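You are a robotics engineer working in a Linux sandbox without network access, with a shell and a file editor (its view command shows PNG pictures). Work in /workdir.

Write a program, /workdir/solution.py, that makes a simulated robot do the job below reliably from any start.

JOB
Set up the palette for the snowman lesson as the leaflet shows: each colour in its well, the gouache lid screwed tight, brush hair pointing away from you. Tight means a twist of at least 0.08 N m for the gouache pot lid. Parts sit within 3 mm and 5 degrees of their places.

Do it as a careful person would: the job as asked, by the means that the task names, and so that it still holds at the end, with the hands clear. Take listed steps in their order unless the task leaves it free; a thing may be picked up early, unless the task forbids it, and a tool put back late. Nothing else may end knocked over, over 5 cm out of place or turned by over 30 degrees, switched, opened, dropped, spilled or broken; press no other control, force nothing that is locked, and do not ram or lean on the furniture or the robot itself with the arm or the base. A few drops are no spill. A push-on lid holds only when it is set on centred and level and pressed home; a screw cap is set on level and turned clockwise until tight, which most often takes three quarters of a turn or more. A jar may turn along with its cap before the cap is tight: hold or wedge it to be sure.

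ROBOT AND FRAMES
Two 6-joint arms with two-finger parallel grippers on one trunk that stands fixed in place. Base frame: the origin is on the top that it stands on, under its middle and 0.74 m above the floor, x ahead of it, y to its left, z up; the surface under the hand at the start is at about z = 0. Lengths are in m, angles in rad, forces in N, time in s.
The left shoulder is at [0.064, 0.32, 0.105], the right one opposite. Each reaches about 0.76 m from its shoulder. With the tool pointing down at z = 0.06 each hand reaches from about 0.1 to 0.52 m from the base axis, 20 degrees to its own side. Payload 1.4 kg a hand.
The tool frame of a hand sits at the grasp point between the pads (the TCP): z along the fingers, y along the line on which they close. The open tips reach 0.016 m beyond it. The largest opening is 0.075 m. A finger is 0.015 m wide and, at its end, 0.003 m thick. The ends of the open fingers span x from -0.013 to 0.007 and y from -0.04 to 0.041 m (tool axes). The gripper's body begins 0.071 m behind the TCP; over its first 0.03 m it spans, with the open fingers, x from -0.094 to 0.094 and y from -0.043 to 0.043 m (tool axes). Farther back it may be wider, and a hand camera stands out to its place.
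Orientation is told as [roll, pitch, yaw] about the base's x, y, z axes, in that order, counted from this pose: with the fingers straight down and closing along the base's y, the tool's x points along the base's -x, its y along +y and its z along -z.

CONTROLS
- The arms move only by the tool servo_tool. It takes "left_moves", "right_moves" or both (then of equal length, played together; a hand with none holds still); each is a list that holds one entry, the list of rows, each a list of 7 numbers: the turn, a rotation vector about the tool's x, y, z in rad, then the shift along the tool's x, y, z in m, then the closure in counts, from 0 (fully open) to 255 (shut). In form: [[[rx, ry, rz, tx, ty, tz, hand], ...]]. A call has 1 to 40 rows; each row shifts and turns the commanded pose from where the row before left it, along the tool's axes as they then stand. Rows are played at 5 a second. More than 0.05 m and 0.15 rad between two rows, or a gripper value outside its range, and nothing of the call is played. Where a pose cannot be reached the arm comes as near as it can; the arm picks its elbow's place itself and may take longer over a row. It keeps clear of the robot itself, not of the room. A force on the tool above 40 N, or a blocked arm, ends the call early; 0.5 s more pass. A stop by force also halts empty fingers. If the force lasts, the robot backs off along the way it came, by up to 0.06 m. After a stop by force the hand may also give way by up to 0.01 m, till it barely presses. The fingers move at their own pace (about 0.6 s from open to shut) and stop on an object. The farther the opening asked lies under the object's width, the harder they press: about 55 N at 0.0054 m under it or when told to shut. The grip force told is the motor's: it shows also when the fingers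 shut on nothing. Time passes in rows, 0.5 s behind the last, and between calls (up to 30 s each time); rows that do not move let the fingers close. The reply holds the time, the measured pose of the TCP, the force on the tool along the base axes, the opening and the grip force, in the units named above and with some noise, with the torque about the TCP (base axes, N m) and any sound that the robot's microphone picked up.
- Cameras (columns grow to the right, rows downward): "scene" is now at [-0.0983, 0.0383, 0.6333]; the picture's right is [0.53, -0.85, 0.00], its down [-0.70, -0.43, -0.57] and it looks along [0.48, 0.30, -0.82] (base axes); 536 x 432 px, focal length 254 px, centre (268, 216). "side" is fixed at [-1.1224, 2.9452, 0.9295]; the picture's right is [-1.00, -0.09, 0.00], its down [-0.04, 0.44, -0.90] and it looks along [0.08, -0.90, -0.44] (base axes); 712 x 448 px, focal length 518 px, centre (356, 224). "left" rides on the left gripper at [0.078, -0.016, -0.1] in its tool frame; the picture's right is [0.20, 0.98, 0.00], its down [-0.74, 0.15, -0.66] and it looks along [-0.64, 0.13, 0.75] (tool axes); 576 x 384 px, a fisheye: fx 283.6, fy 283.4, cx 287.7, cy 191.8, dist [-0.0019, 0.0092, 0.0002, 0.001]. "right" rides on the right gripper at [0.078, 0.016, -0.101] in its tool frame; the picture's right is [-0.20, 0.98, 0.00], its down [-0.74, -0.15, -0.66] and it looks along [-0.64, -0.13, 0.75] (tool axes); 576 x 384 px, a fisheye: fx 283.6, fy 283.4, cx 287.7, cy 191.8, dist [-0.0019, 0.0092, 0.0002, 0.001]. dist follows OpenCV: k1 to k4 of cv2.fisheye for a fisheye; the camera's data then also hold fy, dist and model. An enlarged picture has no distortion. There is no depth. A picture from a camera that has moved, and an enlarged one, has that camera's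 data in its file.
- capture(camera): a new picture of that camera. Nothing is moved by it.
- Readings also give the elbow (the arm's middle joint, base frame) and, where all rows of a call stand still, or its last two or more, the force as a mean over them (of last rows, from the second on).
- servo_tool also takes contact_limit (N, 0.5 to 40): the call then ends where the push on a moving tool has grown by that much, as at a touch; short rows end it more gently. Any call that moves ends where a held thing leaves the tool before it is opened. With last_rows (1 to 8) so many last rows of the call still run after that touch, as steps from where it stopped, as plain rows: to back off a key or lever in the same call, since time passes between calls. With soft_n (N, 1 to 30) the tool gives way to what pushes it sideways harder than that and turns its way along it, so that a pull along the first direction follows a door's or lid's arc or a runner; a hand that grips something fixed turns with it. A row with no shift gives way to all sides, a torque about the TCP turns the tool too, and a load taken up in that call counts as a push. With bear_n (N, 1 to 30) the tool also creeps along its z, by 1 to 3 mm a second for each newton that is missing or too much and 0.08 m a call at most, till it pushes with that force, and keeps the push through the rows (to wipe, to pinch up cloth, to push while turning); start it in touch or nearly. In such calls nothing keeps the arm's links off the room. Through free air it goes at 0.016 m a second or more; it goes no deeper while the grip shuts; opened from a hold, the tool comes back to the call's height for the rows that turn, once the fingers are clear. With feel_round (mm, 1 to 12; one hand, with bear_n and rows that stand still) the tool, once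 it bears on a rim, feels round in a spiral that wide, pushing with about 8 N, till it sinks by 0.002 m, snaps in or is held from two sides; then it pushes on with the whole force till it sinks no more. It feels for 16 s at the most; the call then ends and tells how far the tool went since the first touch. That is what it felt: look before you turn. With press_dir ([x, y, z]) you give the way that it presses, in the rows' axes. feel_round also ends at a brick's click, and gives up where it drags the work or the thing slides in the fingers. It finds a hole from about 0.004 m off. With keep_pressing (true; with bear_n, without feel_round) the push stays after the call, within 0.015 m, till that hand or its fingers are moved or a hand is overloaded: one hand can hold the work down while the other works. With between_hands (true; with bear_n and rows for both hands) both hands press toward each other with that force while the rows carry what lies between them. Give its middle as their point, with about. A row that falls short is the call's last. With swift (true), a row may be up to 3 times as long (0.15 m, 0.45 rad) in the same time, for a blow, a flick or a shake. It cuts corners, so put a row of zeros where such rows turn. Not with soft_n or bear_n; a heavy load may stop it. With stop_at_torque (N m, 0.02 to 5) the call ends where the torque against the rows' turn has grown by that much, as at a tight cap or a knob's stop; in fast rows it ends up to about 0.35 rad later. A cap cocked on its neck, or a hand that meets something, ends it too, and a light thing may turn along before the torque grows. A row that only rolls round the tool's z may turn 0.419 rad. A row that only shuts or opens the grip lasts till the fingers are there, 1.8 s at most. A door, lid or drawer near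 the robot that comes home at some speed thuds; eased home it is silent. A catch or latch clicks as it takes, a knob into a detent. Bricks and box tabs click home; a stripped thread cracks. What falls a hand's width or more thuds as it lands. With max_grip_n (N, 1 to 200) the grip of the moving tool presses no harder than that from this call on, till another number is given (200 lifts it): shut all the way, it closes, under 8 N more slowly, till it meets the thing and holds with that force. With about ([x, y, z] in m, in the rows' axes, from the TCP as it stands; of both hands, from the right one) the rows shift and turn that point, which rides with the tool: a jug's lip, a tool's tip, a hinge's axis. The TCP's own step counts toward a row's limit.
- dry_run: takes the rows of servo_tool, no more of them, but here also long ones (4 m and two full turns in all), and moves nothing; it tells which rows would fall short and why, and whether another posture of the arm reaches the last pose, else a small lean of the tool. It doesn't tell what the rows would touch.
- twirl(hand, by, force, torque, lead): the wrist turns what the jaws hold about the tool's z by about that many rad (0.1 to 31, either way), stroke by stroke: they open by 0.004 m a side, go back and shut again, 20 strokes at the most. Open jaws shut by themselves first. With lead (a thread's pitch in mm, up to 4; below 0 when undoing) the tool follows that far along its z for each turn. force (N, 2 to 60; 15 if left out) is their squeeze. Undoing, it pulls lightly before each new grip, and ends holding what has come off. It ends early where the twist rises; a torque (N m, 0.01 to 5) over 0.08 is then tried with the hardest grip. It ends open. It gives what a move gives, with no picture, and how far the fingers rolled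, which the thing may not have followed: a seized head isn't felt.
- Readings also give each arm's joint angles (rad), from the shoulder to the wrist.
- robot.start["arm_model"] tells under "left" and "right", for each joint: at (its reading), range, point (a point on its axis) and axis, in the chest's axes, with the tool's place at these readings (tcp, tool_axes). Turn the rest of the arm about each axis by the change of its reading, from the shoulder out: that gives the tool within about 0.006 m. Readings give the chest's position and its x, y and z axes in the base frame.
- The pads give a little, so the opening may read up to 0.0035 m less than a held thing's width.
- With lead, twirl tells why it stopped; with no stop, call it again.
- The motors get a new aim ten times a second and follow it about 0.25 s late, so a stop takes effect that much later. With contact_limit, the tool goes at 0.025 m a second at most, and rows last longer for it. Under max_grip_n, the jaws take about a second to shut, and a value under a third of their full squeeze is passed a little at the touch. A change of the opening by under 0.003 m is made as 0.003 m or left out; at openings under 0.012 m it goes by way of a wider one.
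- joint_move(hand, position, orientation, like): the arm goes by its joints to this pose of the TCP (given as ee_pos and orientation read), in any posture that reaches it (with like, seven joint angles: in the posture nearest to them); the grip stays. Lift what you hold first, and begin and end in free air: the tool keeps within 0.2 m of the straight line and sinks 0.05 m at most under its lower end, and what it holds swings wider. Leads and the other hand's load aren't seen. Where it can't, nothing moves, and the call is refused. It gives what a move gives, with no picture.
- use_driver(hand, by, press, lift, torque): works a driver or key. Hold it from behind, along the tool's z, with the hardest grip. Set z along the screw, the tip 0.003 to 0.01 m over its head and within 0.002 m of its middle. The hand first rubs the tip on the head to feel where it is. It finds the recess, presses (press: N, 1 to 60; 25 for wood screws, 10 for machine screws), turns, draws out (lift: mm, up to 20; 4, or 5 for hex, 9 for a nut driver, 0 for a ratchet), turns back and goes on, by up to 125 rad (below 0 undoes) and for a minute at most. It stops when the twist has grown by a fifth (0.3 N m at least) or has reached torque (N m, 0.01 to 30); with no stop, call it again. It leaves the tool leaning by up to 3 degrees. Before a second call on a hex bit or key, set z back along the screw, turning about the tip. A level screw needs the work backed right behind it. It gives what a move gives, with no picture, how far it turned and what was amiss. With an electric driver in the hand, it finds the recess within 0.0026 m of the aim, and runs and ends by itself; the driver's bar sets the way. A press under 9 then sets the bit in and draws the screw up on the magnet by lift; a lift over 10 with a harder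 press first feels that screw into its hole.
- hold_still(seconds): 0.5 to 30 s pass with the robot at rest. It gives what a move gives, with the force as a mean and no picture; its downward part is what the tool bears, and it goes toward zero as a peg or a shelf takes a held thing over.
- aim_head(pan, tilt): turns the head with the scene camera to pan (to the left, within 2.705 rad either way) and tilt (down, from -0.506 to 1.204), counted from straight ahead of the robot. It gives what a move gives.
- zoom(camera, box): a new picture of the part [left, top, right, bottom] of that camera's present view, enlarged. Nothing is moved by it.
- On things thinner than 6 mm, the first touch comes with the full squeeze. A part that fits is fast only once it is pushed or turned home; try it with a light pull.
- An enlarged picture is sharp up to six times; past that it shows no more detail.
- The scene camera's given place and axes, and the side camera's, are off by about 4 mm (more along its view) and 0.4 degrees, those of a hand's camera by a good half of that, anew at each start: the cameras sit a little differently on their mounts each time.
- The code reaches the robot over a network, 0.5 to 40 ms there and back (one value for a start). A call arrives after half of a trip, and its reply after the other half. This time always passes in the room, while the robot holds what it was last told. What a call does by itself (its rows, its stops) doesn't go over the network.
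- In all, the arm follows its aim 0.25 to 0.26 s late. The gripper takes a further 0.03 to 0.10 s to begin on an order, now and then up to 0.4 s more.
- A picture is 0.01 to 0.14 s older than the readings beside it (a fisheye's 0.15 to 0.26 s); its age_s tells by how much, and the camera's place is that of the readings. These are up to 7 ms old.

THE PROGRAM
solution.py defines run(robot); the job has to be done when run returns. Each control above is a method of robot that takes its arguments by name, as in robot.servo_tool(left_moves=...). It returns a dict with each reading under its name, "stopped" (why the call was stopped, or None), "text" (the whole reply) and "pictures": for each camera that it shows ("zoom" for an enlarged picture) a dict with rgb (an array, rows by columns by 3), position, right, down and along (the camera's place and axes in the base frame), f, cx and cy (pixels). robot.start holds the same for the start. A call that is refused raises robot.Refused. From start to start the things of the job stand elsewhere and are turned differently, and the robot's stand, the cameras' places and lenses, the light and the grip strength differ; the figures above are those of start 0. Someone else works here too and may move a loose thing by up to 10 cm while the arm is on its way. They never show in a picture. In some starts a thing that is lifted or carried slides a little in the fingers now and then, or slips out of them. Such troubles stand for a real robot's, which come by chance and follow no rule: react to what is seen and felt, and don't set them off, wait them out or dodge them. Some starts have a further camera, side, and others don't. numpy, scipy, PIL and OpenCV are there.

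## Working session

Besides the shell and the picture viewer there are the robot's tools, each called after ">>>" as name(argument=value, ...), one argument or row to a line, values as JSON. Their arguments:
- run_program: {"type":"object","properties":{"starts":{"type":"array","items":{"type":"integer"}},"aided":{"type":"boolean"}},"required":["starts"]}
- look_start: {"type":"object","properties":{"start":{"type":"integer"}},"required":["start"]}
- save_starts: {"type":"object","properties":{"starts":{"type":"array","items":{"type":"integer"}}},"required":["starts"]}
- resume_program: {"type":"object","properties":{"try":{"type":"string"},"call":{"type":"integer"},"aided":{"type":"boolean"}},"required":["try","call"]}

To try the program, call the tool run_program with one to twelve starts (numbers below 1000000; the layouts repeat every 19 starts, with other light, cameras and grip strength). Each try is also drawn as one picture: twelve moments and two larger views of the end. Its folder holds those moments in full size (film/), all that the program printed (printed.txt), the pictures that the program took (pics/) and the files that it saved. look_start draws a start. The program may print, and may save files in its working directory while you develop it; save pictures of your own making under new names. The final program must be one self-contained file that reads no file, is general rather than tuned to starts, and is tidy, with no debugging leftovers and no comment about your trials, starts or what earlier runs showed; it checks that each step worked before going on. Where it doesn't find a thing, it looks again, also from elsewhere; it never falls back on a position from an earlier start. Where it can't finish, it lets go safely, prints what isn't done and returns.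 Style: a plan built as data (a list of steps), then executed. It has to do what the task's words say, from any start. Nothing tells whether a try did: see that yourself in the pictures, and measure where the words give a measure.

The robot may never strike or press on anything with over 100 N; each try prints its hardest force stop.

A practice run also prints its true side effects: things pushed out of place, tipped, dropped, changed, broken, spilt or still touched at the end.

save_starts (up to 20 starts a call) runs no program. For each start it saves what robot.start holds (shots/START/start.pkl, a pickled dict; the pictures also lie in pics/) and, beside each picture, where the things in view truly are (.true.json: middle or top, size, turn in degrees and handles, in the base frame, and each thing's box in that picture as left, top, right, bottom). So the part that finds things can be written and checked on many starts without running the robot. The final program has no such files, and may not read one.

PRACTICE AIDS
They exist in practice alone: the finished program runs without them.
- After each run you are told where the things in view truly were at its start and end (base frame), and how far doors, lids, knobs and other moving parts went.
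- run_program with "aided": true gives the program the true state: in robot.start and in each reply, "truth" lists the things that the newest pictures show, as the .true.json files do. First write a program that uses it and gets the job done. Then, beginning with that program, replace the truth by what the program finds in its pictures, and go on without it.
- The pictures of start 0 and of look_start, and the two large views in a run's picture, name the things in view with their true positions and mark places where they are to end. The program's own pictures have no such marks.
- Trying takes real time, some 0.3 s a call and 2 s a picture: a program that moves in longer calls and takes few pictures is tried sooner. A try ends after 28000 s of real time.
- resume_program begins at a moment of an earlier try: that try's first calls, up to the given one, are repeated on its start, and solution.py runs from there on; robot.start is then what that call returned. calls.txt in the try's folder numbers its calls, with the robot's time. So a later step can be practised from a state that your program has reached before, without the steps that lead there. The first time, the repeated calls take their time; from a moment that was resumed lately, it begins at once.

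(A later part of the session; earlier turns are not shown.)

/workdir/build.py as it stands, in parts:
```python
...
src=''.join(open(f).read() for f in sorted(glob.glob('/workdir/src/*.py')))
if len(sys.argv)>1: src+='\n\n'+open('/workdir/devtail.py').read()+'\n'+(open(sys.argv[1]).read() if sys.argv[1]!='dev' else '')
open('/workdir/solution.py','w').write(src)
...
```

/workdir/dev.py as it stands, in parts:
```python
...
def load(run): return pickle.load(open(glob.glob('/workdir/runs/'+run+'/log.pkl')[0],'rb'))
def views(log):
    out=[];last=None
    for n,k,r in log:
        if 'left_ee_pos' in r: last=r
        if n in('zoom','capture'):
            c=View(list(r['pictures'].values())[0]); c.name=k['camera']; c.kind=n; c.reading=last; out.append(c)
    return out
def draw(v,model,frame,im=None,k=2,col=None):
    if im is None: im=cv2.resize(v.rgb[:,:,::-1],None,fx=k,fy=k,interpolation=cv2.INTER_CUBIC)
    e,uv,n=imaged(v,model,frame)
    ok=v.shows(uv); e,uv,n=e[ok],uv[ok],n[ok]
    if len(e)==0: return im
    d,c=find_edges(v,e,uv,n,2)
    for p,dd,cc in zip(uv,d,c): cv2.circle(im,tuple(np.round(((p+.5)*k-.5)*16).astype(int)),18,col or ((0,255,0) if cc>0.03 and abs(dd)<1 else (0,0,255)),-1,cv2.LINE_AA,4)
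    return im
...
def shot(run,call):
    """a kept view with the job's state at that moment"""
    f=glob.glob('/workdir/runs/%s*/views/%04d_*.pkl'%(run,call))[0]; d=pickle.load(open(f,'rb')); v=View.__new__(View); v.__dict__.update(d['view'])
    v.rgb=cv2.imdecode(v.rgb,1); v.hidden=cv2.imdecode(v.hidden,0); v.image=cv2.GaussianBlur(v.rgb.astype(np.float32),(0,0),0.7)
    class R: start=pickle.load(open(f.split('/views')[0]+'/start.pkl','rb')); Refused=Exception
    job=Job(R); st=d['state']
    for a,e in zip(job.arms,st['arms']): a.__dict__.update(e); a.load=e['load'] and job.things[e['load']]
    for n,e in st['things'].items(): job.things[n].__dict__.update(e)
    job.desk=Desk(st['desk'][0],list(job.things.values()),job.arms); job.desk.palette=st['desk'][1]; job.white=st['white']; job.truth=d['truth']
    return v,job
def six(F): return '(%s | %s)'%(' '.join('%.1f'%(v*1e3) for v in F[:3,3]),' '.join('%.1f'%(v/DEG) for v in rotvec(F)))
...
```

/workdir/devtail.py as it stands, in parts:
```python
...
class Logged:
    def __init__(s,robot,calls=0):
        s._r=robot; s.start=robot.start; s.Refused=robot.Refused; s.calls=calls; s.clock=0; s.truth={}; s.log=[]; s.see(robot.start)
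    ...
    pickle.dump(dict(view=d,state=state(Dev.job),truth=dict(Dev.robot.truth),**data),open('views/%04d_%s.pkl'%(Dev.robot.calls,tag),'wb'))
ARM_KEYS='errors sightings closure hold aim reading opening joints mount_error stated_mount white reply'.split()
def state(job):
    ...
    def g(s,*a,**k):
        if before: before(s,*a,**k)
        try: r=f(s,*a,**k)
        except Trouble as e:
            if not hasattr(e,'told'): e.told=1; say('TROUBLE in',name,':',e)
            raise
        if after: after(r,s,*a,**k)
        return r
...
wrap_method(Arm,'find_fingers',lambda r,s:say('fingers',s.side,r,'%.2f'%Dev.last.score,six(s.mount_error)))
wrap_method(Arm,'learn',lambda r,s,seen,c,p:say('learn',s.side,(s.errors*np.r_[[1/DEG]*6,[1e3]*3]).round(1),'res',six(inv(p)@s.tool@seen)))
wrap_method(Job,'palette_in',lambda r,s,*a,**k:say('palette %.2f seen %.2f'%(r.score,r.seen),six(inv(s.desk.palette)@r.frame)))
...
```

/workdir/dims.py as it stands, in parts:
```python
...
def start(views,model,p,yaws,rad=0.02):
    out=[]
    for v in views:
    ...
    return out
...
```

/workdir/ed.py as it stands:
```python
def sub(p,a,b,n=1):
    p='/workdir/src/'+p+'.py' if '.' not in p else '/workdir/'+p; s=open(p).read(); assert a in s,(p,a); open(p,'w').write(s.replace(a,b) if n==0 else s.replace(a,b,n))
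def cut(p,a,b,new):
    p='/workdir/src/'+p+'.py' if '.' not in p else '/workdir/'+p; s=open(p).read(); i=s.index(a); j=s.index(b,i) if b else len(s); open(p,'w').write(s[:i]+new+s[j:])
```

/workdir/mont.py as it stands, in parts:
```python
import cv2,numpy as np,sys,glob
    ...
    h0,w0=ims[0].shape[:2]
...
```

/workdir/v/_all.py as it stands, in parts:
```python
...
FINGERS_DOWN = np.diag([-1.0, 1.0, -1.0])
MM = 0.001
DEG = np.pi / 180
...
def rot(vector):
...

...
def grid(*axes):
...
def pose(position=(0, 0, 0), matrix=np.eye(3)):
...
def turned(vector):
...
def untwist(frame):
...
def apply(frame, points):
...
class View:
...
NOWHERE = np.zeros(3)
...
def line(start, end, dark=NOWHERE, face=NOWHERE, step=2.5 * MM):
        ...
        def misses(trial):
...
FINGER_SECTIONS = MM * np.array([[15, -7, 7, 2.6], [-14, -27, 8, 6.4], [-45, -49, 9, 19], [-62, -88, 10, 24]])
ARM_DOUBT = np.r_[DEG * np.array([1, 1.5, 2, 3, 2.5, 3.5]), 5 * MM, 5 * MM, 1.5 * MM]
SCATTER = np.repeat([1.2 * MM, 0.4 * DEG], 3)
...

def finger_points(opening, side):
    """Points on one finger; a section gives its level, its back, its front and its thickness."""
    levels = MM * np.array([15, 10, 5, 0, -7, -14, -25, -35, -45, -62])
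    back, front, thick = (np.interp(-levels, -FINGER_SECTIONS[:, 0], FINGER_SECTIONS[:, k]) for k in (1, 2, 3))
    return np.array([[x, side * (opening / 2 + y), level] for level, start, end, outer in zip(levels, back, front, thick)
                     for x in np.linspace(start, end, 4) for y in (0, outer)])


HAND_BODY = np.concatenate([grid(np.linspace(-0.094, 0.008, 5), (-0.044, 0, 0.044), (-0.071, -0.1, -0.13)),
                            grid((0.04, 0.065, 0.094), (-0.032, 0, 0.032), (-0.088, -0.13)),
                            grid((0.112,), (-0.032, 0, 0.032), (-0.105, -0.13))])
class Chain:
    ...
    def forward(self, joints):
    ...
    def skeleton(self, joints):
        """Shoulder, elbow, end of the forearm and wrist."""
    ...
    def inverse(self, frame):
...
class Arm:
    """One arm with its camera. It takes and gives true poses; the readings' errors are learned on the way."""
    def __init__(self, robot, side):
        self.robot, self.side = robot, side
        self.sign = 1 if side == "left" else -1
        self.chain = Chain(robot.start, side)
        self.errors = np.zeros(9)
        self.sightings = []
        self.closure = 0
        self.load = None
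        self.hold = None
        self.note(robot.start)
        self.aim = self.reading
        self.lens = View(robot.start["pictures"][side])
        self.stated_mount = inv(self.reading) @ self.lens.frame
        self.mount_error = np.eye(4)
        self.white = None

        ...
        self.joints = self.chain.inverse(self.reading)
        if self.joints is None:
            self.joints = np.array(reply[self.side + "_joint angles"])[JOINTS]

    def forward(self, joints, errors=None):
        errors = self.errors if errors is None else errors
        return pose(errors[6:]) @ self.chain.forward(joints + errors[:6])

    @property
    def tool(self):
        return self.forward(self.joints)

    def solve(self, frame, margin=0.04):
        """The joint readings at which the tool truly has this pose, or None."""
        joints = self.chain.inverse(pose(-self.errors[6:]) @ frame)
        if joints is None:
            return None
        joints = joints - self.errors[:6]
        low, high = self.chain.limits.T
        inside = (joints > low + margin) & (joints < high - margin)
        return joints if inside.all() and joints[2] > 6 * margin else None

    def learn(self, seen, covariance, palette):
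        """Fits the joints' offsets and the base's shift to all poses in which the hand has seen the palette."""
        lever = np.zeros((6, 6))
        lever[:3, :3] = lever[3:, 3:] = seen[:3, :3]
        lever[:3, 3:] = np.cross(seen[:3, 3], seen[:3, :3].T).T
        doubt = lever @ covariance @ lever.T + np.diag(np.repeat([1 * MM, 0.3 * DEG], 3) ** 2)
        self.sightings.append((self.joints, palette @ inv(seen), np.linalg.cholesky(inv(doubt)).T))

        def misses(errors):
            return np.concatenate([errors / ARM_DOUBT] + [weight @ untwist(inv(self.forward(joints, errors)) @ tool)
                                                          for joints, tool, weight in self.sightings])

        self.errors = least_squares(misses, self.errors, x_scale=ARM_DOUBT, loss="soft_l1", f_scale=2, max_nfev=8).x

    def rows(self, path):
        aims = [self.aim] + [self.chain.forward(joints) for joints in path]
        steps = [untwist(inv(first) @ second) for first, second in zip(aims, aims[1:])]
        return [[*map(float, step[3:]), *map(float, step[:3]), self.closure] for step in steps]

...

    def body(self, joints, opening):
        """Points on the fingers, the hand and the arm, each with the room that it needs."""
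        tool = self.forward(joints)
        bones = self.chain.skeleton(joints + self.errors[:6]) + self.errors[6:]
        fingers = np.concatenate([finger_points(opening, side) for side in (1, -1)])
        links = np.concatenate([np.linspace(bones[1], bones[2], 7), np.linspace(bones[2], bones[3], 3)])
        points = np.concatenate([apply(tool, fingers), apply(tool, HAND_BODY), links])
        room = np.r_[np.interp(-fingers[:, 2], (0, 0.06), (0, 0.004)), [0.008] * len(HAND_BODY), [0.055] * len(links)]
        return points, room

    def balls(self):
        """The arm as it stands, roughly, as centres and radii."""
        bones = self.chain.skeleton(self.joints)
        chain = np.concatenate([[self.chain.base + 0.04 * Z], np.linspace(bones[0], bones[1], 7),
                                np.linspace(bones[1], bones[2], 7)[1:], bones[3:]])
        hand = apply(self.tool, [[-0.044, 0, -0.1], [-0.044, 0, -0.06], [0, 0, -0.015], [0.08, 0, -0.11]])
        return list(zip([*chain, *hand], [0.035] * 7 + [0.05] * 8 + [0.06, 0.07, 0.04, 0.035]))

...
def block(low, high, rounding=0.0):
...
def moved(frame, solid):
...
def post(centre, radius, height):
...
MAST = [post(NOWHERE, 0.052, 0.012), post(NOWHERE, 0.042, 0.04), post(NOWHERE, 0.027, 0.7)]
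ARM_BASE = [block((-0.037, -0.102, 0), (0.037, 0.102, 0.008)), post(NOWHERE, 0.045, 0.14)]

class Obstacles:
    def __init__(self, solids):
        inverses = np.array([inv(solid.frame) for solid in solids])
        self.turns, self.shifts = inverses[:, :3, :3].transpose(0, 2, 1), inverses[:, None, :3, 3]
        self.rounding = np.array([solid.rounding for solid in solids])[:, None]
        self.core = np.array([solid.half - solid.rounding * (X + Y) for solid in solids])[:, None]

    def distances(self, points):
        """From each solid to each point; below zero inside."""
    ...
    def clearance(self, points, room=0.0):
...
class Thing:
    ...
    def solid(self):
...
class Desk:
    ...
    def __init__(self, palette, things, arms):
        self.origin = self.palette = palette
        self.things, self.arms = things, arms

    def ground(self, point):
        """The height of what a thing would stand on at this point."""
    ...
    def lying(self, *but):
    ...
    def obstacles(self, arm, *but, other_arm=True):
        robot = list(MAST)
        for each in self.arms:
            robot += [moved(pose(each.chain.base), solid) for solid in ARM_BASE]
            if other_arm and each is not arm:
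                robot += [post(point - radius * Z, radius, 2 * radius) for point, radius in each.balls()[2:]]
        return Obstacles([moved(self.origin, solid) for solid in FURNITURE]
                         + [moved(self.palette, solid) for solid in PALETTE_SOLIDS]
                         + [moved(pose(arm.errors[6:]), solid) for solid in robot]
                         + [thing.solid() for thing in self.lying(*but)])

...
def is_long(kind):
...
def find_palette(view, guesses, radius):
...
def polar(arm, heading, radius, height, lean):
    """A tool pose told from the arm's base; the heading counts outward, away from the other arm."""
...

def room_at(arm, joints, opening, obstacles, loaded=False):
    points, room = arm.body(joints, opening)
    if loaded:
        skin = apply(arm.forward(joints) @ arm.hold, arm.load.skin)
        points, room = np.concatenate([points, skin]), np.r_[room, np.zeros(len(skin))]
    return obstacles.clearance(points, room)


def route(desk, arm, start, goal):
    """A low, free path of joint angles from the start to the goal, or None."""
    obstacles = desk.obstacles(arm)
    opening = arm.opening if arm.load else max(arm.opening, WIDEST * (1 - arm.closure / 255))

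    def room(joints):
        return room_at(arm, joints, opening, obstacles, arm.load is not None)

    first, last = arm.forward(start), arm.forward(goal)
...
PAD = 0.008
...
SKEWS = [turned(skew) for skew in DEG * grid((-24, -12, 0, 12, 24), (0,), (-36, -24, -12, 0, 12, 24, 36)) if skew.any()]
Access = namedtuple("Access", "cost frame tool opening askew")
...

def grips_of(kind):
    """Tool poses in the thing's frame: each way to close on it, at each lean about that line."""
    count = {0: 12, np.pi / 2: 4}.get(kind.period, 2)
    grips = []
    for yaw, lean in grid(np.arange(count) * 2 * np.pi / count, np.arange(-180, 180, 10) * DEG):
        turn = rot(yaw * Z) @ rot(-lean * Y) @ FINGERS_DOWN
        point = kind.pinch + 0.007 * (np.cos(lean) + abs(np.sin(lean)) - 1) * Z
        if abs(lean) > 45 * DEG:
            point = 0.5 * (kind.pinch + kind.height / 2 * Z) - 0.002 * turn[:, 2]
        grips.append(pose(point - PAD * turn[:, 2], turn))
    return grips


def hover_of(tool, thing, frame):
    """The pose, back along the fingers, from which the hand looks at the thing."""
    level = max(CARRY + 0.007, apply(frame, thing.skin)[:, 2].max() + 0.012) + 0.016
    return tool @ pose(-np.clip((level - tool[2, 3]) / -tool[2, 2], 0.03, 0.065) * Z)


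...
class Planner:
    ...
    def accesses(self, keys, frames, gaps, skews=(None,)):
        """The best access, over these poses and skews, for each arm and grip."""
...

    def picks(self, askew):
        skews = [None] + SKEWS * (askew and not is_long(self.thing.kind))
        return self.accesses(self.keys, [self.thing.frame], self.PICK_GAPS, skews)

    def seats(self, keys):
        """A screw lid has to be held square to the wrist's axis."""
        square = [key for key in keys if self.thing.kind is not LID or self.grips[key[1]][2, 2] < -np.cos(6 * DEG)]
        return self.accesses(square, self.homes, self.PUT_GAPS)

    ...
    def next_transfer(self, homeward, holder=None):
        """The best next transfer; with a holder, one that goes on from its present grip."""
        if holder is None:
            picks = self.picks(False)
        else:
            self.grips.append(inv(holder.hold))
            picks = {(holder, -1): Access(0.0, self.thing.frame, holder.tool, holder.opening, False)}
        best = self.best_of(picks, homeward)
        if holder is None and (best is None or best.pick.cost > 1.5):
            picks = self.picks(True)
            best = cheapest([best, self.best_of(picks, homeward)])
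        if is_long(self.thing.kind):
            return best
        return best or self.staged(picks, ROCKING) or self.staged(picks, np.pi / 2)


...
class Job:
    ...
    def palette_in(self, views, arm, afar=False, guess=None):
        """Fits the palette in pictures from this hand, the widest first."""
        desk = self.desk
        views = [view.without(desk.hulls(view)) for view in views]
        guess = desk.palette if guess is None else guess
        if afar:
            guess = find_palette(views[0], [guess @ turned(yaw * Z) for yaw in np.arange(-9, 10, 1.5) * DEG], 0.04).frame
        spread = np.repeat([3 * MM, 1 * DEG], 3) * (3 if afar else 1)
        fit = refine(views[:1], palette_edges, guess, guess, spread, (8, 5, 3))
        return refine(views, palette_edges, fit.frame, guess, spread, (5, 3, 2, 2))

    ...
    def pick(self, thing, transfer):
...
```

```bash
cd /workdir && cat > t33.py <<'E'
from dev import *
import re
class R: start=pickle.load(open('runs/016_start4/start.pkl','rb'))
arm=Arm(R,'left')
D=pickle.load(open('runs/016_start4/dry.pkl','rb'))
O=Obstacles([moved(pose(arm.chain.base),s) for s in(block((-.036,-.1,-.1),(.036,.1,.055)),post(NOWHERE,.055,.14))])
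for n,(path,t) in enumerate(D[:44]):
    m=re.search(r'\(row (\d+)',t)
    c=np.array([O.distances(arm.body(j,.041)[0][:-10]).min(1) for j in path])*1e3
    print(n,'row',m and m[1],'J6 %.1f'%path[-1][5],'box',c[[5,6,7,8,12,20,36],0].round(),'post',c[[5,6,7,8,12,20,36],1].round(), c[int(m[1])-1].round() if m else '')
E
python t33.py
```

```text
0 row 14 J6 -0.7 box [ 38.  25.   8.   6.   1.  -6. -26.] post [ 48.  36.  19.  17.   9.  -5. -28.] [1. 7.]
1 row 24 J6 -0.9 box [ 60.  45.  32.  30.  22.   8. -16.] post [ 57.  53.  38.  36.  27.  11. -10.] [2. 5.]
2 row None J6 0.2 box [ 67.  54.  40.  38.  30.  15. -14.] post [ 31.  21.  13.  12.   8.  -7. -26.] 
3 row None J6 0.6 box [89. 80. 70. 68. 60. 44. 12.] post [73. 69. 66. 64. 56. 41. 13.] 
4 row None J6 -0.7 box [74. 64. 53. 51. 43. 27. -2.] post [74. 81. 82. 81. 73. 57. 26.] 
5 row None J6 -1.0 box [ 47.  33.  20.  18.  10.  -5. -34.] post [ 55.  57.  46.  44.  36.  20. -12.] 
6 row 17 J6 -1.4 box [ 68.  48.  20.  19.  17.   6. -14.] post [84. 70. 46. 44. 37. 24. -3.] [11. 30.]
7 row 38 J6 -1.2 box [77. 72. 66. 64. 56. 40.  8.] post [119. 115. 111. 109. 101.  85.  53.] [ 6. 51.]
8 row 30 J6 -1.2 box [66. 52. 39. 37. 29. 14. -5.] post [74. 65. 58. 56. 48. 32.  0.] [ 1. 14.]
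9 row None J6 -0.4 box [95. 85. 76. 76. 71. 55. 23.] post [ 44.  33.  23.  21.  13.  -1. -19.] 
10 row None J6 -1.5 box [78. 73. 68. 66. 58. 42.  9.] post [117. 115. 111. 109. 101.  85.  53.] 
11 row None J6 -1.2 box [ 63.  48.  35.  33.  25.  10. -13.] post [69. 60. 44. 42. 34. 17. -6.] 
12 row None J6 -0.1 box [72. 60. 46. 45. 38. 27.  7.] post [ 17.   6.  -2.  -4.  -7. -13. -35.] 
13 row None J6 -0.1 box [77. 66. 54. 52. 44. 28. -4.] post [52. 41. 30. 28. 19.  4. -7.] 
14 row None J6 -0.4 box [87. 78. 69. 67. 59. 43. 12.] post [63. 54. 45. 43. 36. 21. -6.] 
15 row 28 J6 1.6 box [62. 50. 35. 33. 26. 13. -6.] post [76. 69. 54. 52. 44. 27. -3.] [ 5. 14.]
16 row None J6 0.1 box [88. 77. 64. 63. 55. 38.  7.] post [ 28.  14.   3.   1.  -7. -16. -33.] 
17 row None J6 -0.4 box [78. 67. 56. 54. 46. 30. -1.] post [ 36.  23.  11.   9.   3.  -9. -24.] 
18 row 33 J6 1.4 box [75. 70. 59. 57. 49. 32.  1.] post [104. 101.  93.  91.  84.  68.  36.] [ 7. 44.]
19 row None J6 0.5 box [92. 84. 75. 73. 65. 49. 17.] post [ 53.  42.  32.  30.  22.   7. -12.] 
20 row 29 J6 0.5 box [66. 50. 34. 32. 23.  7. -9.] post [ 35.  27.  21.  20.  13.   1. -18.] [ -4. -10.]
21 row None J6 -0.7 box [73. 56. 38. 37. 34. 30. 15.] post [ 17.   4.  -2.  -3.  -9. -18. -31.] 
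22 row None J6 -0.8 box [ 54.  37.  20.  18.  11.  -4. -26.] post [57. 54. 55. 53. 46. 34.  8.] 
23 row 22 J6 -1.9 box [ 62.  51.  37.  35.  27.  11. -15.] post [88. 78. 58. 56. 48. 32.  2.] [ 9. 30.]
24 row 36 J6 2.0 box [81. 73. 65. 63. 55. 39.  6.] post [126. 116.  97.  95.  88.  73.  44.] [ 8. 45.]
25 row None J6 0.4 box [85. 75. 63. 61. 52. 36.  4.] post [ 35.  30.  28.  26.  19.   6. -15.] 
26 row None J6 -0.4 box [97. 90. 82. 80. 73. 59. 36.] post [100. 100. 100.  98.  90.  73.  40.] 
27 row None J6 0.4 box [92. 83. 75. 73. 65. 50. 20.] post [80. 74. 69. 67. 58. 42.  9.] 
28 row 18 J6 -0.9 box [ 53.  43.  30.  28.  19.   3. -22.] post [66. 59. 49. 47. 39. 23. -9.] [ 9. 29.]
29 row 34 J6 -1.6 box [73. 65. 57. 55. 47. 30. -1.] post [103.  99.  94.  92.  85.  69.  38.] [ 4. 44.]
30 row 14 J6 1.1 box [ 40.  25.  11.  10.   3.  -8. -30.] post [ 51.  43.  33.  31.  23.   7. -23.] [ 1. 21.]
31 row 33 J6 0.9 box [79. 69. 60. 58. 50. 34.  2.] post [72. 75. 81. 79. 72. 59. 31.] [ 9. 38.]
32 row None J6 0.8 box [71. 58. 45. 43. 35. 19. -9.] post [28. 25. 26. 25. 20.  9. -7.] 
33 row None J6 -0.9 box [78. 69. 59. 57. 49. 33.  2.] post [109. 114. 106. 104.  96.  80.  48.] 
34 row None J6 0.4 box [ 62.  49.  35.  33.  25.  10. -19.] post [ 41.  35.  33.  31.  24.   9. -14.] 
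35 row 36 J6 -1.2 box [61. 53. 44. 42. 35. 22.  2.] post [82. 75. 66. 64. 56. 40.  9.] [ 3. 11.]
36 row 8 J6 -0.4 box [ 74.  60.  45.  43.  35.  18. -11.] post [ 23.   9.  -2.  -4. -12. -22. -33.] [45. -2.]
37 row None J6 -0.8 box [74. 63. 52. 50. 43. 28. 10.] post [63. 65. 70. 68. 62. 48. 20.] 
38 row 18 J6 1.0 box [ 49.  36.  23.  21.  13.  -3. -26.] post [ 47.  50.  43.  41.  33.  16. -12.] [ 3. 22.]
39 row None J6 0.4 box [85. 72. 59. 57. 48. 32. -0.] post [ 44.  34.  26.  24.  17.   7. -20.] 
40 row 8 J6 0.3 box [68. 55. 42. 40. 33. 17. -9.] post [ 25.  10.  -2.  -4. -10. -18. -32.] [42. -2.]
41 row 8 J6 -0.1 box [71. 54. 37. 37. 34. 29. 14.] post [ 12.   3. -15. -16. -18. -31. -41.] [ 37. -15.]
42 row 26 J6 -1.1 box [47. 35. 25. 23. 15.  5. -9.] post [79. 69. 61. 59. 51. 35.  3.] [ 0. 25.]
43 row 27 J6 1.1 box [ 61.  52.  40.  38.  29.  13. -14.] post [99. 94. 86. 84. 77. 61. 32.] [ 1. 50.]
```

```bash
cd /workdir
cat > t34.py <<'E'
from dev import *
import re
class R: start=pickle.load(open('runs/016_start4/start.pkl','rb'))
arm=Arm(R,'left'); edge=[]
for run,op in(('016_start4',.041),('015_start4',.075)):
  for path,t in pickle.load(open('runs/%s/dry.pkl'%run,'rb')):
    m=re.search(r'\(row (\d+): ([^;]*); short by ([\d.]+) m and ([\d.]+)',t)
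    if m and 'body' in m[2]: edge.append((path[int(m[1])-1],op,run))
for l in open('runs/017_start13/trace.txt'):
    w=l.split(']')[1].split(); op,h,z=map(float,w[:3])
    for spin,r in zip(np.arange(-1.8,1.81,.3),w[3:]): edge.append((arm.solve(polar(arm,h,int(r)/1e3,z,0)@turned(spin*Z),0),op,'017'))
B=[arm.body(j,op) for j,op,_ in edge]; tag=np.array([e[2] for e in edge])
for solids in ([block((-.045,-.109,0),(.045,.109,.066)),post(NOWHERE,.064,.15)],[block((-.045,-.109,0),(.045,.109,.066)),post(NOWHERE,.064,.15),post(NOWHERE,.02,.2)],[block((-.045,-.109,0),(.045,.109,.066)),post(NOWHERE,.066,.16),post(NOWHERE,.03,.2)]):
    O=Obstacles([moved(pose(arm.chain.base),s) for s in solids]+[moved(pose((.06,-.3,0)),s) for s in solids]+MAST)
    c=np.array([O.clearance(*b) for b in B])*1e3
    for t in set(tag): print(t,np.percentile(c[tag==t],[5,25,50,75,90,97,100]).round(0))
    print()
for k in np.argsort(-c)[:10]: print(tag[k],c[k].round(),edge[k][0].round(2),six(arm.forward(edge[k][0])),O.distances(B[k][0]).min(1).argmin())
E
python t34.py
```

```text
015_start4 [-49. -25. -15.  -8.  -1.   6.  21.]
016_start4 [-35. -13.  -8.  -5.  -1.   1.  22.]
017 [-29. -11.  -9.  -6.  -3.  19.  28.]

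015_start4 [-49. -25. -17.  -9.  -4.  -0.   7.]
016_start4 [-35. -13.  -8.  -5.  -1.   1.  22.]
017 [-29. -16. -10.  -8.  -5.  -3.  -1.]

015_start4 [-52. -27. -20. -12.  -6.  -2.   7.]
016_start4 [-37. -15.  -9.  -5.  -1.   1.  22.]
017 [-35. -20. -17. -10.  -6.  -3.  -1.]

016_start4 22.0 [ 1.95 -0.28  2.29  1.1   1.78 -0.89] (59.2 112.9 79.2 | 169.7 26.6 14.2) 8
016_start4 20.0 [ 1.91 -0.24  2.23  1.12  1.57 -0.83] (29.0 117.9 74.2 | 175.2 35.7 -1.3) 8
016_start4 9.0 [ 1.83 -0.23  2.24  1.09  1.63 -1.12] (58.6 96.9 72.6 | 176.0 17.3 4.2) 8
015_start4 7.0 [1.2  0.18 2.06 0.81 1.13 0.45] (78.5 8.1 40.6 | -60.9 -150.7 30.2) 7
015_start4 4.0 [ 1.71 -0.31  2.37  0.83  1.98  1.09] (59.1 73.0 54.9 | 43.4 147.6 -13.9) 8
016_start4 3.0 [ 1.81 -0.2   2.34  1.04  1.94 -0.56] (100.4 124.2 63.5 | 155.2 62.6 26.9) 8
015_start4 3.0 [ 1.23 -0.19  2.38  0.73  1.19  0.86] (46.5 56.2 54.7 | -33.9 -160.8 32.1) 8
016_start4 2.0 [ 1.54 -0.29  2.37  1.26  1.34 -1.52] (69.6 163.1 49.6 | -167.1 -9.3 19.2) 0
015_start4 1.0 [ 1.55 -0.21  2.25  0.96  1.64  1.04] (38.9 77.6 60.7 | 43.1 168.3 -9.5) 8
016_start4 1.0 [ 1.13 -0.29  2.47  1.2   1.33  1.45] (36.8 155.7 49.4 | 28.0 -160.1 -13.5) 0
```

```bash
cd /workdir && cat > e1.py <<'E'
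from ed import *
sub('d_arm','ARM_DOUBT = np.r_[DEG * np.array([1, 1.5, 2, 3, 2.5, 3.5]), 5 * MM, 5 * MM, 1.5 * MM]',
 'ARM_DOUBT = np.r_[DEG * np.array([0.7, 0.7, 0.7, 4, 2.5, 3, 0.7, 0.7]), MM * np.array([6, 5, 1.5])]\nREFERENCE = (0.34, 0, 0.13)')
sub('d_arm','''        self.errors = np.zeros(9)
''','''        self.reference = self.chain.inverse(pose(self.chain.base + REFERENCE, FINGERS_DOWN))
        self.errors, self.footing = np.zeros(len(ARM_DOUBT)), np.eye(4)
''')
cut('d_arm','    def forward(self, joints, errors=None):','    @property\n    def tool','''    def footing_for(self, errors):
        """The errors are the joints' offsets, the base's tilt, and the tool's offset in the reference posture."""
        tilt = turned([*errors[6:8], 0])
        tool = tilt @ self.chain.forward(self.reference + errors[:6])
        return pose(self.chain.base + REFERENCE + errors[8:] - tool[:3, 3]) @ tilt

    def forward(self, joints):
        return self.footing @ self.chain.forward(joints + self.errors[:6])

    def possible_tools(self):
        """The true poses that the tool may have while the wrist's offsets are not known."""
        for offsets in DEG * grid(range(-9, 10, 3), (-4, 0, 4), range(-6, 7, 3)):
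            errors = np.r_[NOWHERE, offsets, np.zeros(5)]
            yield self.footing_for(errors) @ self.chain.forward(self.joints + errors[:6])

''')
sub('d_arm','self.chain.inverse(pose(-self.errors[6:]) @ frame)','self.chain.inverse(inv(self.footing) @ frame)')
sub('d_arm',"Fits the joints' offsets and the base's shift to all","Fits the errors to all")
cut('d_arm','        def misses(errors):','    def rows','''        def misses(errors):
            footing = self.footing_for(errors)
            return np.concatenate([errors / ARM_DOUBT]
                                  + [weight @ untwist(inv(footing @ self.chain.forward(joints + errors[:6])) @ tool)
                                     for joints, tool, weight in self.sightings])

        self.errors = least_squares(misses, self.errors, x_scale=ARM_DOUBT, loss="soft_l1", f_scale=2, max_nfev=8).x
        self.footing = self.footing_for(self.errors)

''')
cut('d_arm','    def body(self','    def balls','''    def body(self, joints, opening):
        """Points on the fingers, the hand and the arm, as read and as they truly lie, and the room that each needs."""
        fingers = np.concatenate([finger_points(opening, side) for side in (1, -1)])
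        hand, bones = np.concatenate([fingers, HAND_BODY]), self.chain.skeleton(joints)
        links = np.concatenate([np.linspace(bones[1], bones[2], 7), np.linspace(bones[2], bones[3], 3)])
        read = np.concatenate([apply(self.chain.forward(joints), hand), links])
        true = np.concatenate([apply(self.forward(joints), hand), links + self.errors[8:]])
        room = np.r_[np.interp(-fingers[:, 2], (0, 0.06), (0, 0.004)), [0.008] * len(HAND_BODY), [0.055] * len(links)]
        return read, true, room

''')
sub('d_arm','def finger_points(opening, side):','@functools.lru_cache(64)\ndef finger_points(opening, side):')
sub('e_desk','ARM_BASE = [block((-0.037, -0.102, 0), (0.037, 0.102, 0.008)), post(NOWHERE, 0.045, 0.14)]',
'''ARM_BASE = [block((-0.036, -0.1, 0), (0.036, 0.1, 0.002)), post(NOWHERE, 0.045, 0.14)]
# The robot refuses to bring an arm into these, going by its readings.
MAST_GUARD = [post(NOWHERE, 0.056, 0.045), post(NOWHERE, 0.042, 0.7)]
BASE_GUARD = [block((-0.045, -0.109, 0), (0.045, 0.109, 0.066)), post(NOWHERE, 0.064, 0.15), post(NOWHERE, 0.02, 0.2)]''')
sub('e_desk','''        self.things, self.arms = things, arms
''','''        self.things, self.arms = things, arms
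        self.guard = Obstacles(MAST_GUARD + [moved(pose(arm.chain.base), solid) for arm in arms for solid in BASE_GUARD])
''')
sub('e_desk','moved(pose(arm.errors[6:]), solid)','moved(pose(arm.errors[8:]), solid)')
sub('e_desk','''                         + [thing.solid() for thing in self.lying(*but)])''','''                         + [thing.solid() for thing in self.lying(*but)], self.guard)''')
sub('e_desk','''    def __init__(self, solids):
''','''    def __init__(self, solids, guard=None):
        self.guard = guard
''')
cut('g_motion','def room_at','def route','''def room_at(arm, joints, opening, obstacles, loaded=False):
    """How much room the arm has in this posture. The guard's bounds are generous, so they count for less."""
    read, points, room = arm.body(joints, opening)
    from_guard = 3.5 * MM + 0.4 * obstacles.guard.clearance(read, room)
    if loaded:
        skin = apply(arm.forward(joints) @ arm.hold, arm.load.skin)
        points, room = np.concatenate([points, skin]), np.r_[room, np.zeros(len(skin))]
    return min(from_guard, obstacles.clearance(points, room))


''')
# grips
cut('h_grasps','def grips_of','def hover_of','''def grips_of(kind, shift=NOWHERE):
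    """Tool poses in the thing's frame: each way to close on it, at each lean about that line."""
    count = {0: 12, np.pi / 2: 4}.get(kind.period, 2)
    grips = []
    for yaw, lean in grid(np.arange(count) * 2 * np.pi / count, np.arange(-180, 180, 10) * DEG):
        turn = rot(yaw * Z) @ rot(-lean * Y) @ FINGERS_DOWN
        point = kind.pinch + 0.007 * (np.cos(lean) + abs(np.sin(lean)) - 1) * Z
        if abs(lean) > 45 * DEG:
            point = 0.5 * (kind.pinch + kind.height / 2 * Z) - 0.002 * turn[:, 2]
        grips.append(pose(point + rot(yaw * Z) @ shift - PAD * turn[:, 2], turn))
    return grips


def spare_shifts(kind):
    """By how much a grip may lie off its best place when there is no room for it there."""
    if not kind.period:
        return [3 * MM * Z]
    if is_long(kind):
        return [2.5 * MM * Z] + [2.5 * MM * Z + side * 0.02 * X for side in (1, -1)]
    return [shift * MM * X for shift in (-11, -6, 6, 11)]


''')
cut('h_grasps','    def picks(self, askew):','    def seats','''    def picks(self, cramped):
        """In a cramped place, grips that are askew or off the middle count as well."""
        kind = self.thing.kind
        picks = self.accesses(self.keys, [self.thing.frame], self.PICK_GAPS, [None] + SKEWS * (cramped and not is_long(kind)))
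        for shift in spare_shifts(kind) * cramped:
            first = len(self.grips)
            self.grips += grips_of(kind, shift)
            spare = self.accesses(itertools.product(self.desk.arms, range(first, len(self.grips))), [self.thing.frame],
                                  self.PICK_GAPS)
            picks.update({key: pick._replace(cost=pick.cost + 0.3 + 60 * norm(shift)) for key, pick in spare.items()})
        return picks

''')
sub('h_grasps','''            picks = {(holder, -1): Access(''','''            picks = {(holder, len(self.grips) - 1): Access(''')
sub('i_job','''            guess = find_palette(views[0], [guess @ turned(yaw * Z) for yaw in np.arange(-9, 10, 1.5) * DEG], 0.04).frame
''','''            guesses = [guess @ turned(yaw * Z) for yaw in np.arange(-9, 10, 1.5) * DEG]
            if not arm.sightings:
                guesses = [arm.tool @ inv(tool) @ guess for tool in arm.possible_tools()]
            guess = find_palette(views[0], guesses, 0.03).frame
''')
sub('devtail.py',"ARM_KEYS='errors ","ARM_KEYS='errors footing ")
sub('devtail.py',"np.r_[[1/DEG]*6,[1e3]*3]","np.r_[[1/DEG]*8,[1e3]*3]")
sub('dev.py',"a.__dict__.update(e); a.load=","a.__dict__.update(e); a.footing=e.get('footing',pose(a.errors[6:9])); a.errors=np.r_[a.errors,0,0][:11]; a.load=")
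E
python e1.py && cat > t35.py <<'E'
from dev import *
import os,time
for f in sorted(glob.glob('runs/013_start12/views/*left_wide.pkl'))[:6]:
    c=int(os.path.basename(f)[:4]); v,job=shot('013_start12',c); arm=job.arms[0]
    if c==int(os.path.basename(sorted(glob.glob('runs/013_start12/views/*left_wide.pkl'))[0])[:4]): keepa=None
    t0=time.time(); g=job.palette_in([v],arm,True); print(c,len(arm.sightings),'%.2f %.2f'%(g.score,g.seen),six(inv(job.desk.palette)@g.frame),'%.1fs'%(time.time()-t0))
    if g.score>.6: arm.learn(inv(arm.tool)@g.frame,g.covariance,job.desk.palette); print((arm.errors*np.r_[[1/DEG]*8,[1e3]*3]).round(1))
    cv2.imwrite('v/cal%d.png'%c,draw(v,palette_edges,g.frame))
E
python t35.py; python t14.py 0 1 3 4 6 13 14
```

```text
78 0 0.86 0.56 (-14.1 -27.4 24.1 | -4.1 -2.0 -2.3) 0.3s
[-0.1  0.   0.1  4.2  0.6  2.1  0.3 -0.1  0.2  0.7 -0.2]
80 0 0.86 0.43 (-15.4 -25.4 20.6 | -4.1 -1.6 -2.3) 0.3s
[-0.1  0.   0.1  4.2  0.4  2.1  0.3 -0.1  0.6  1.  -0.2]
82 0 0.81 0.48 (-12.1 -24.4 28.5 | -4.1 -2.5 -2.1) 0.3s
[-0.1 -0.   0.1  4.   0.6  2.   0.3 -0.2 -0.   0.6 -0.3]
84 0 0.81 0.60 (-16.0 -27.1 26.2 | -3.9 -2.0 -2.2) 0.3s
[-0.1  0.   0.1  4.4  0.6  2.   0.2 -0.1  0.3  0.9 -0.1]
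86 0 0.86 0.56 (-13.0 -26.0 23.3 | -4.1 -2.0 -2.2) 0.3s
[-0.1  0.1  0.1  4.1  0.5  2.   0.3 -0.1  0.1  0.7 -0.2]
90 0 0.85 0.55 (-15.4 -28.1 24.5 | -4.0 -2.0 -2.5) 0.3s
[-0.2 -0.   0.1  4.3  0.5  2.2  0.3 -0.1  0.9  0.9 -0.2]
0 0 leaf:l0/0 lemo:l30/30>l0/0 oran:l0/0 ochr:l10/10 turq:l20/20 coba:l0/0 viol:l0/0 grey:l10/10 sien:l0/0 red:l0/0 rose:l0/0*!1.8 blac:l30/30>l0/0 dish:l0/0 pot:l24/40>l0/0 dipp:r20/20>l0/0 teal:l10/10 redb:l20/20 17s
1 0 leaf:l0/0 lemo:l30/30>l0/0 oran:l0/0!1.5 ochr:l10/10 turq:l20/20 coba:l0/0 viol:l0/0 grey:l10/10 sien:l0/0 red:l0/0 rose:l0/0 blac:l37/40*!2.0~>l0/0 dish:l0/0 pot:l0/0 dipp:l20/20 teal:l10/10 redb:l20/20 12s
3 -0.4 leaf:l20/20 lemo:l10/10 oran:l10/10 ochr:l0/0 turq:l12/20>r0/0 coba:l0/0>r0/0 viol:r30/30>r0/0 grey:l10/10>r0/0 sien:r0/0 red:l10/10 rose:r0/0 blac:l0/0>r0/0 dish:r0/0 pot:l25/40>r0/0 dipp:r0/0 teal:r10/10 redb:r0/0 12s
4 0 leaf:l0/0 lemo:l40/40>l0/0 oran:l0/0 ochr:l0/0 turq:l20/20 coba:l0/0 viol:l0/0 grey:l20/20 sien:l0/0 red:l0/0 rose:l0/0 blac:l20/20 dish:l0/0 pot:l0/0 dipp:l0/0 teal:l10/10 redb:l20/20 9s
6 0 leaf:l0/0 lemo:l0/0 oran:l12/0* ochr:l40/40>l0/0 turq:l20/20 coba:l0/0 viol:l0/0 grey:l20/20 sien:l0/0 red:l30/30>l0/0 rose:l0/0 blac:l20/20 dish:l0/0 pot:l0/0 dipp:l20/20 teal:l10/10 redb:l20/20 10s
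13 -0.6 leaf:r0/0 lemo:l10/10>r0/0 oran:r0/0 ochr:r10/10 turq:l10/10>r0/0 coba:r0/0 viol:r0/0 grey:l20/20>r0/0 sien:r0/0 red:r0/0 rose:r20/20!2.0 blac:l0/0>r0/0 dish:r0/0 pot:r0/0 dipp:r10/10 teal:r10/10 redb:r20/20 16s
14 -0.4 leaf:l20/20 lemo:l4/20*!1.7 oran:r0/0 ochr:l0/0 turq:l10/10>r0/0 coba:r0/0 viol:r0/0 grey:l0/0>r0/0 sien:l10/10 red:l0/0 rose:r0/0 blac:l0/0>r0/0 dish:r0/0 pot:l29/20*!2.4>r0/0 dipp:r0/0 teal:r10/10 redb:r0/0 20s
```

```bash
cd /workdir && ls && wc -l src/*.py
```

```text
__pycache__
build.py
dev.py
devrun.py
devtail.py
dims.py
e1.py
ed.py
fit.py
lib.py
mont.py
pics
runs
shots
solution.py
src
start0
t1.py
t10.py
t11.py
t12.py
t13.py
t14.py
t15.py
t16.py
t17.py
t18.py
t19.py
t2.py
t20.py
t21.py
t22.py
t23.py
t24.py
t25.py
t26.py
t27.py
t28.py
t29.py
t3.py
t30.py
t31.py
t32.py
t33.py
t34.py
t35.py
t4.py
t5.py
t6.py
t7.py
t8.py
t9.py
tr.sh
truth.pkl
v
x1.py
x2.py
x3.py
x4.py
x5.py
   99 src/a_geometry.py
  247 src/b_vision.py
  150 src/c_shapes.py
  283 src/d_arm.py
  133 src/e_desk.py
  137 src/f_finding.py
   67 src/g_motion.py
  228 src/h_grasps.py
  476 src/i_job.py
 1820 total
```

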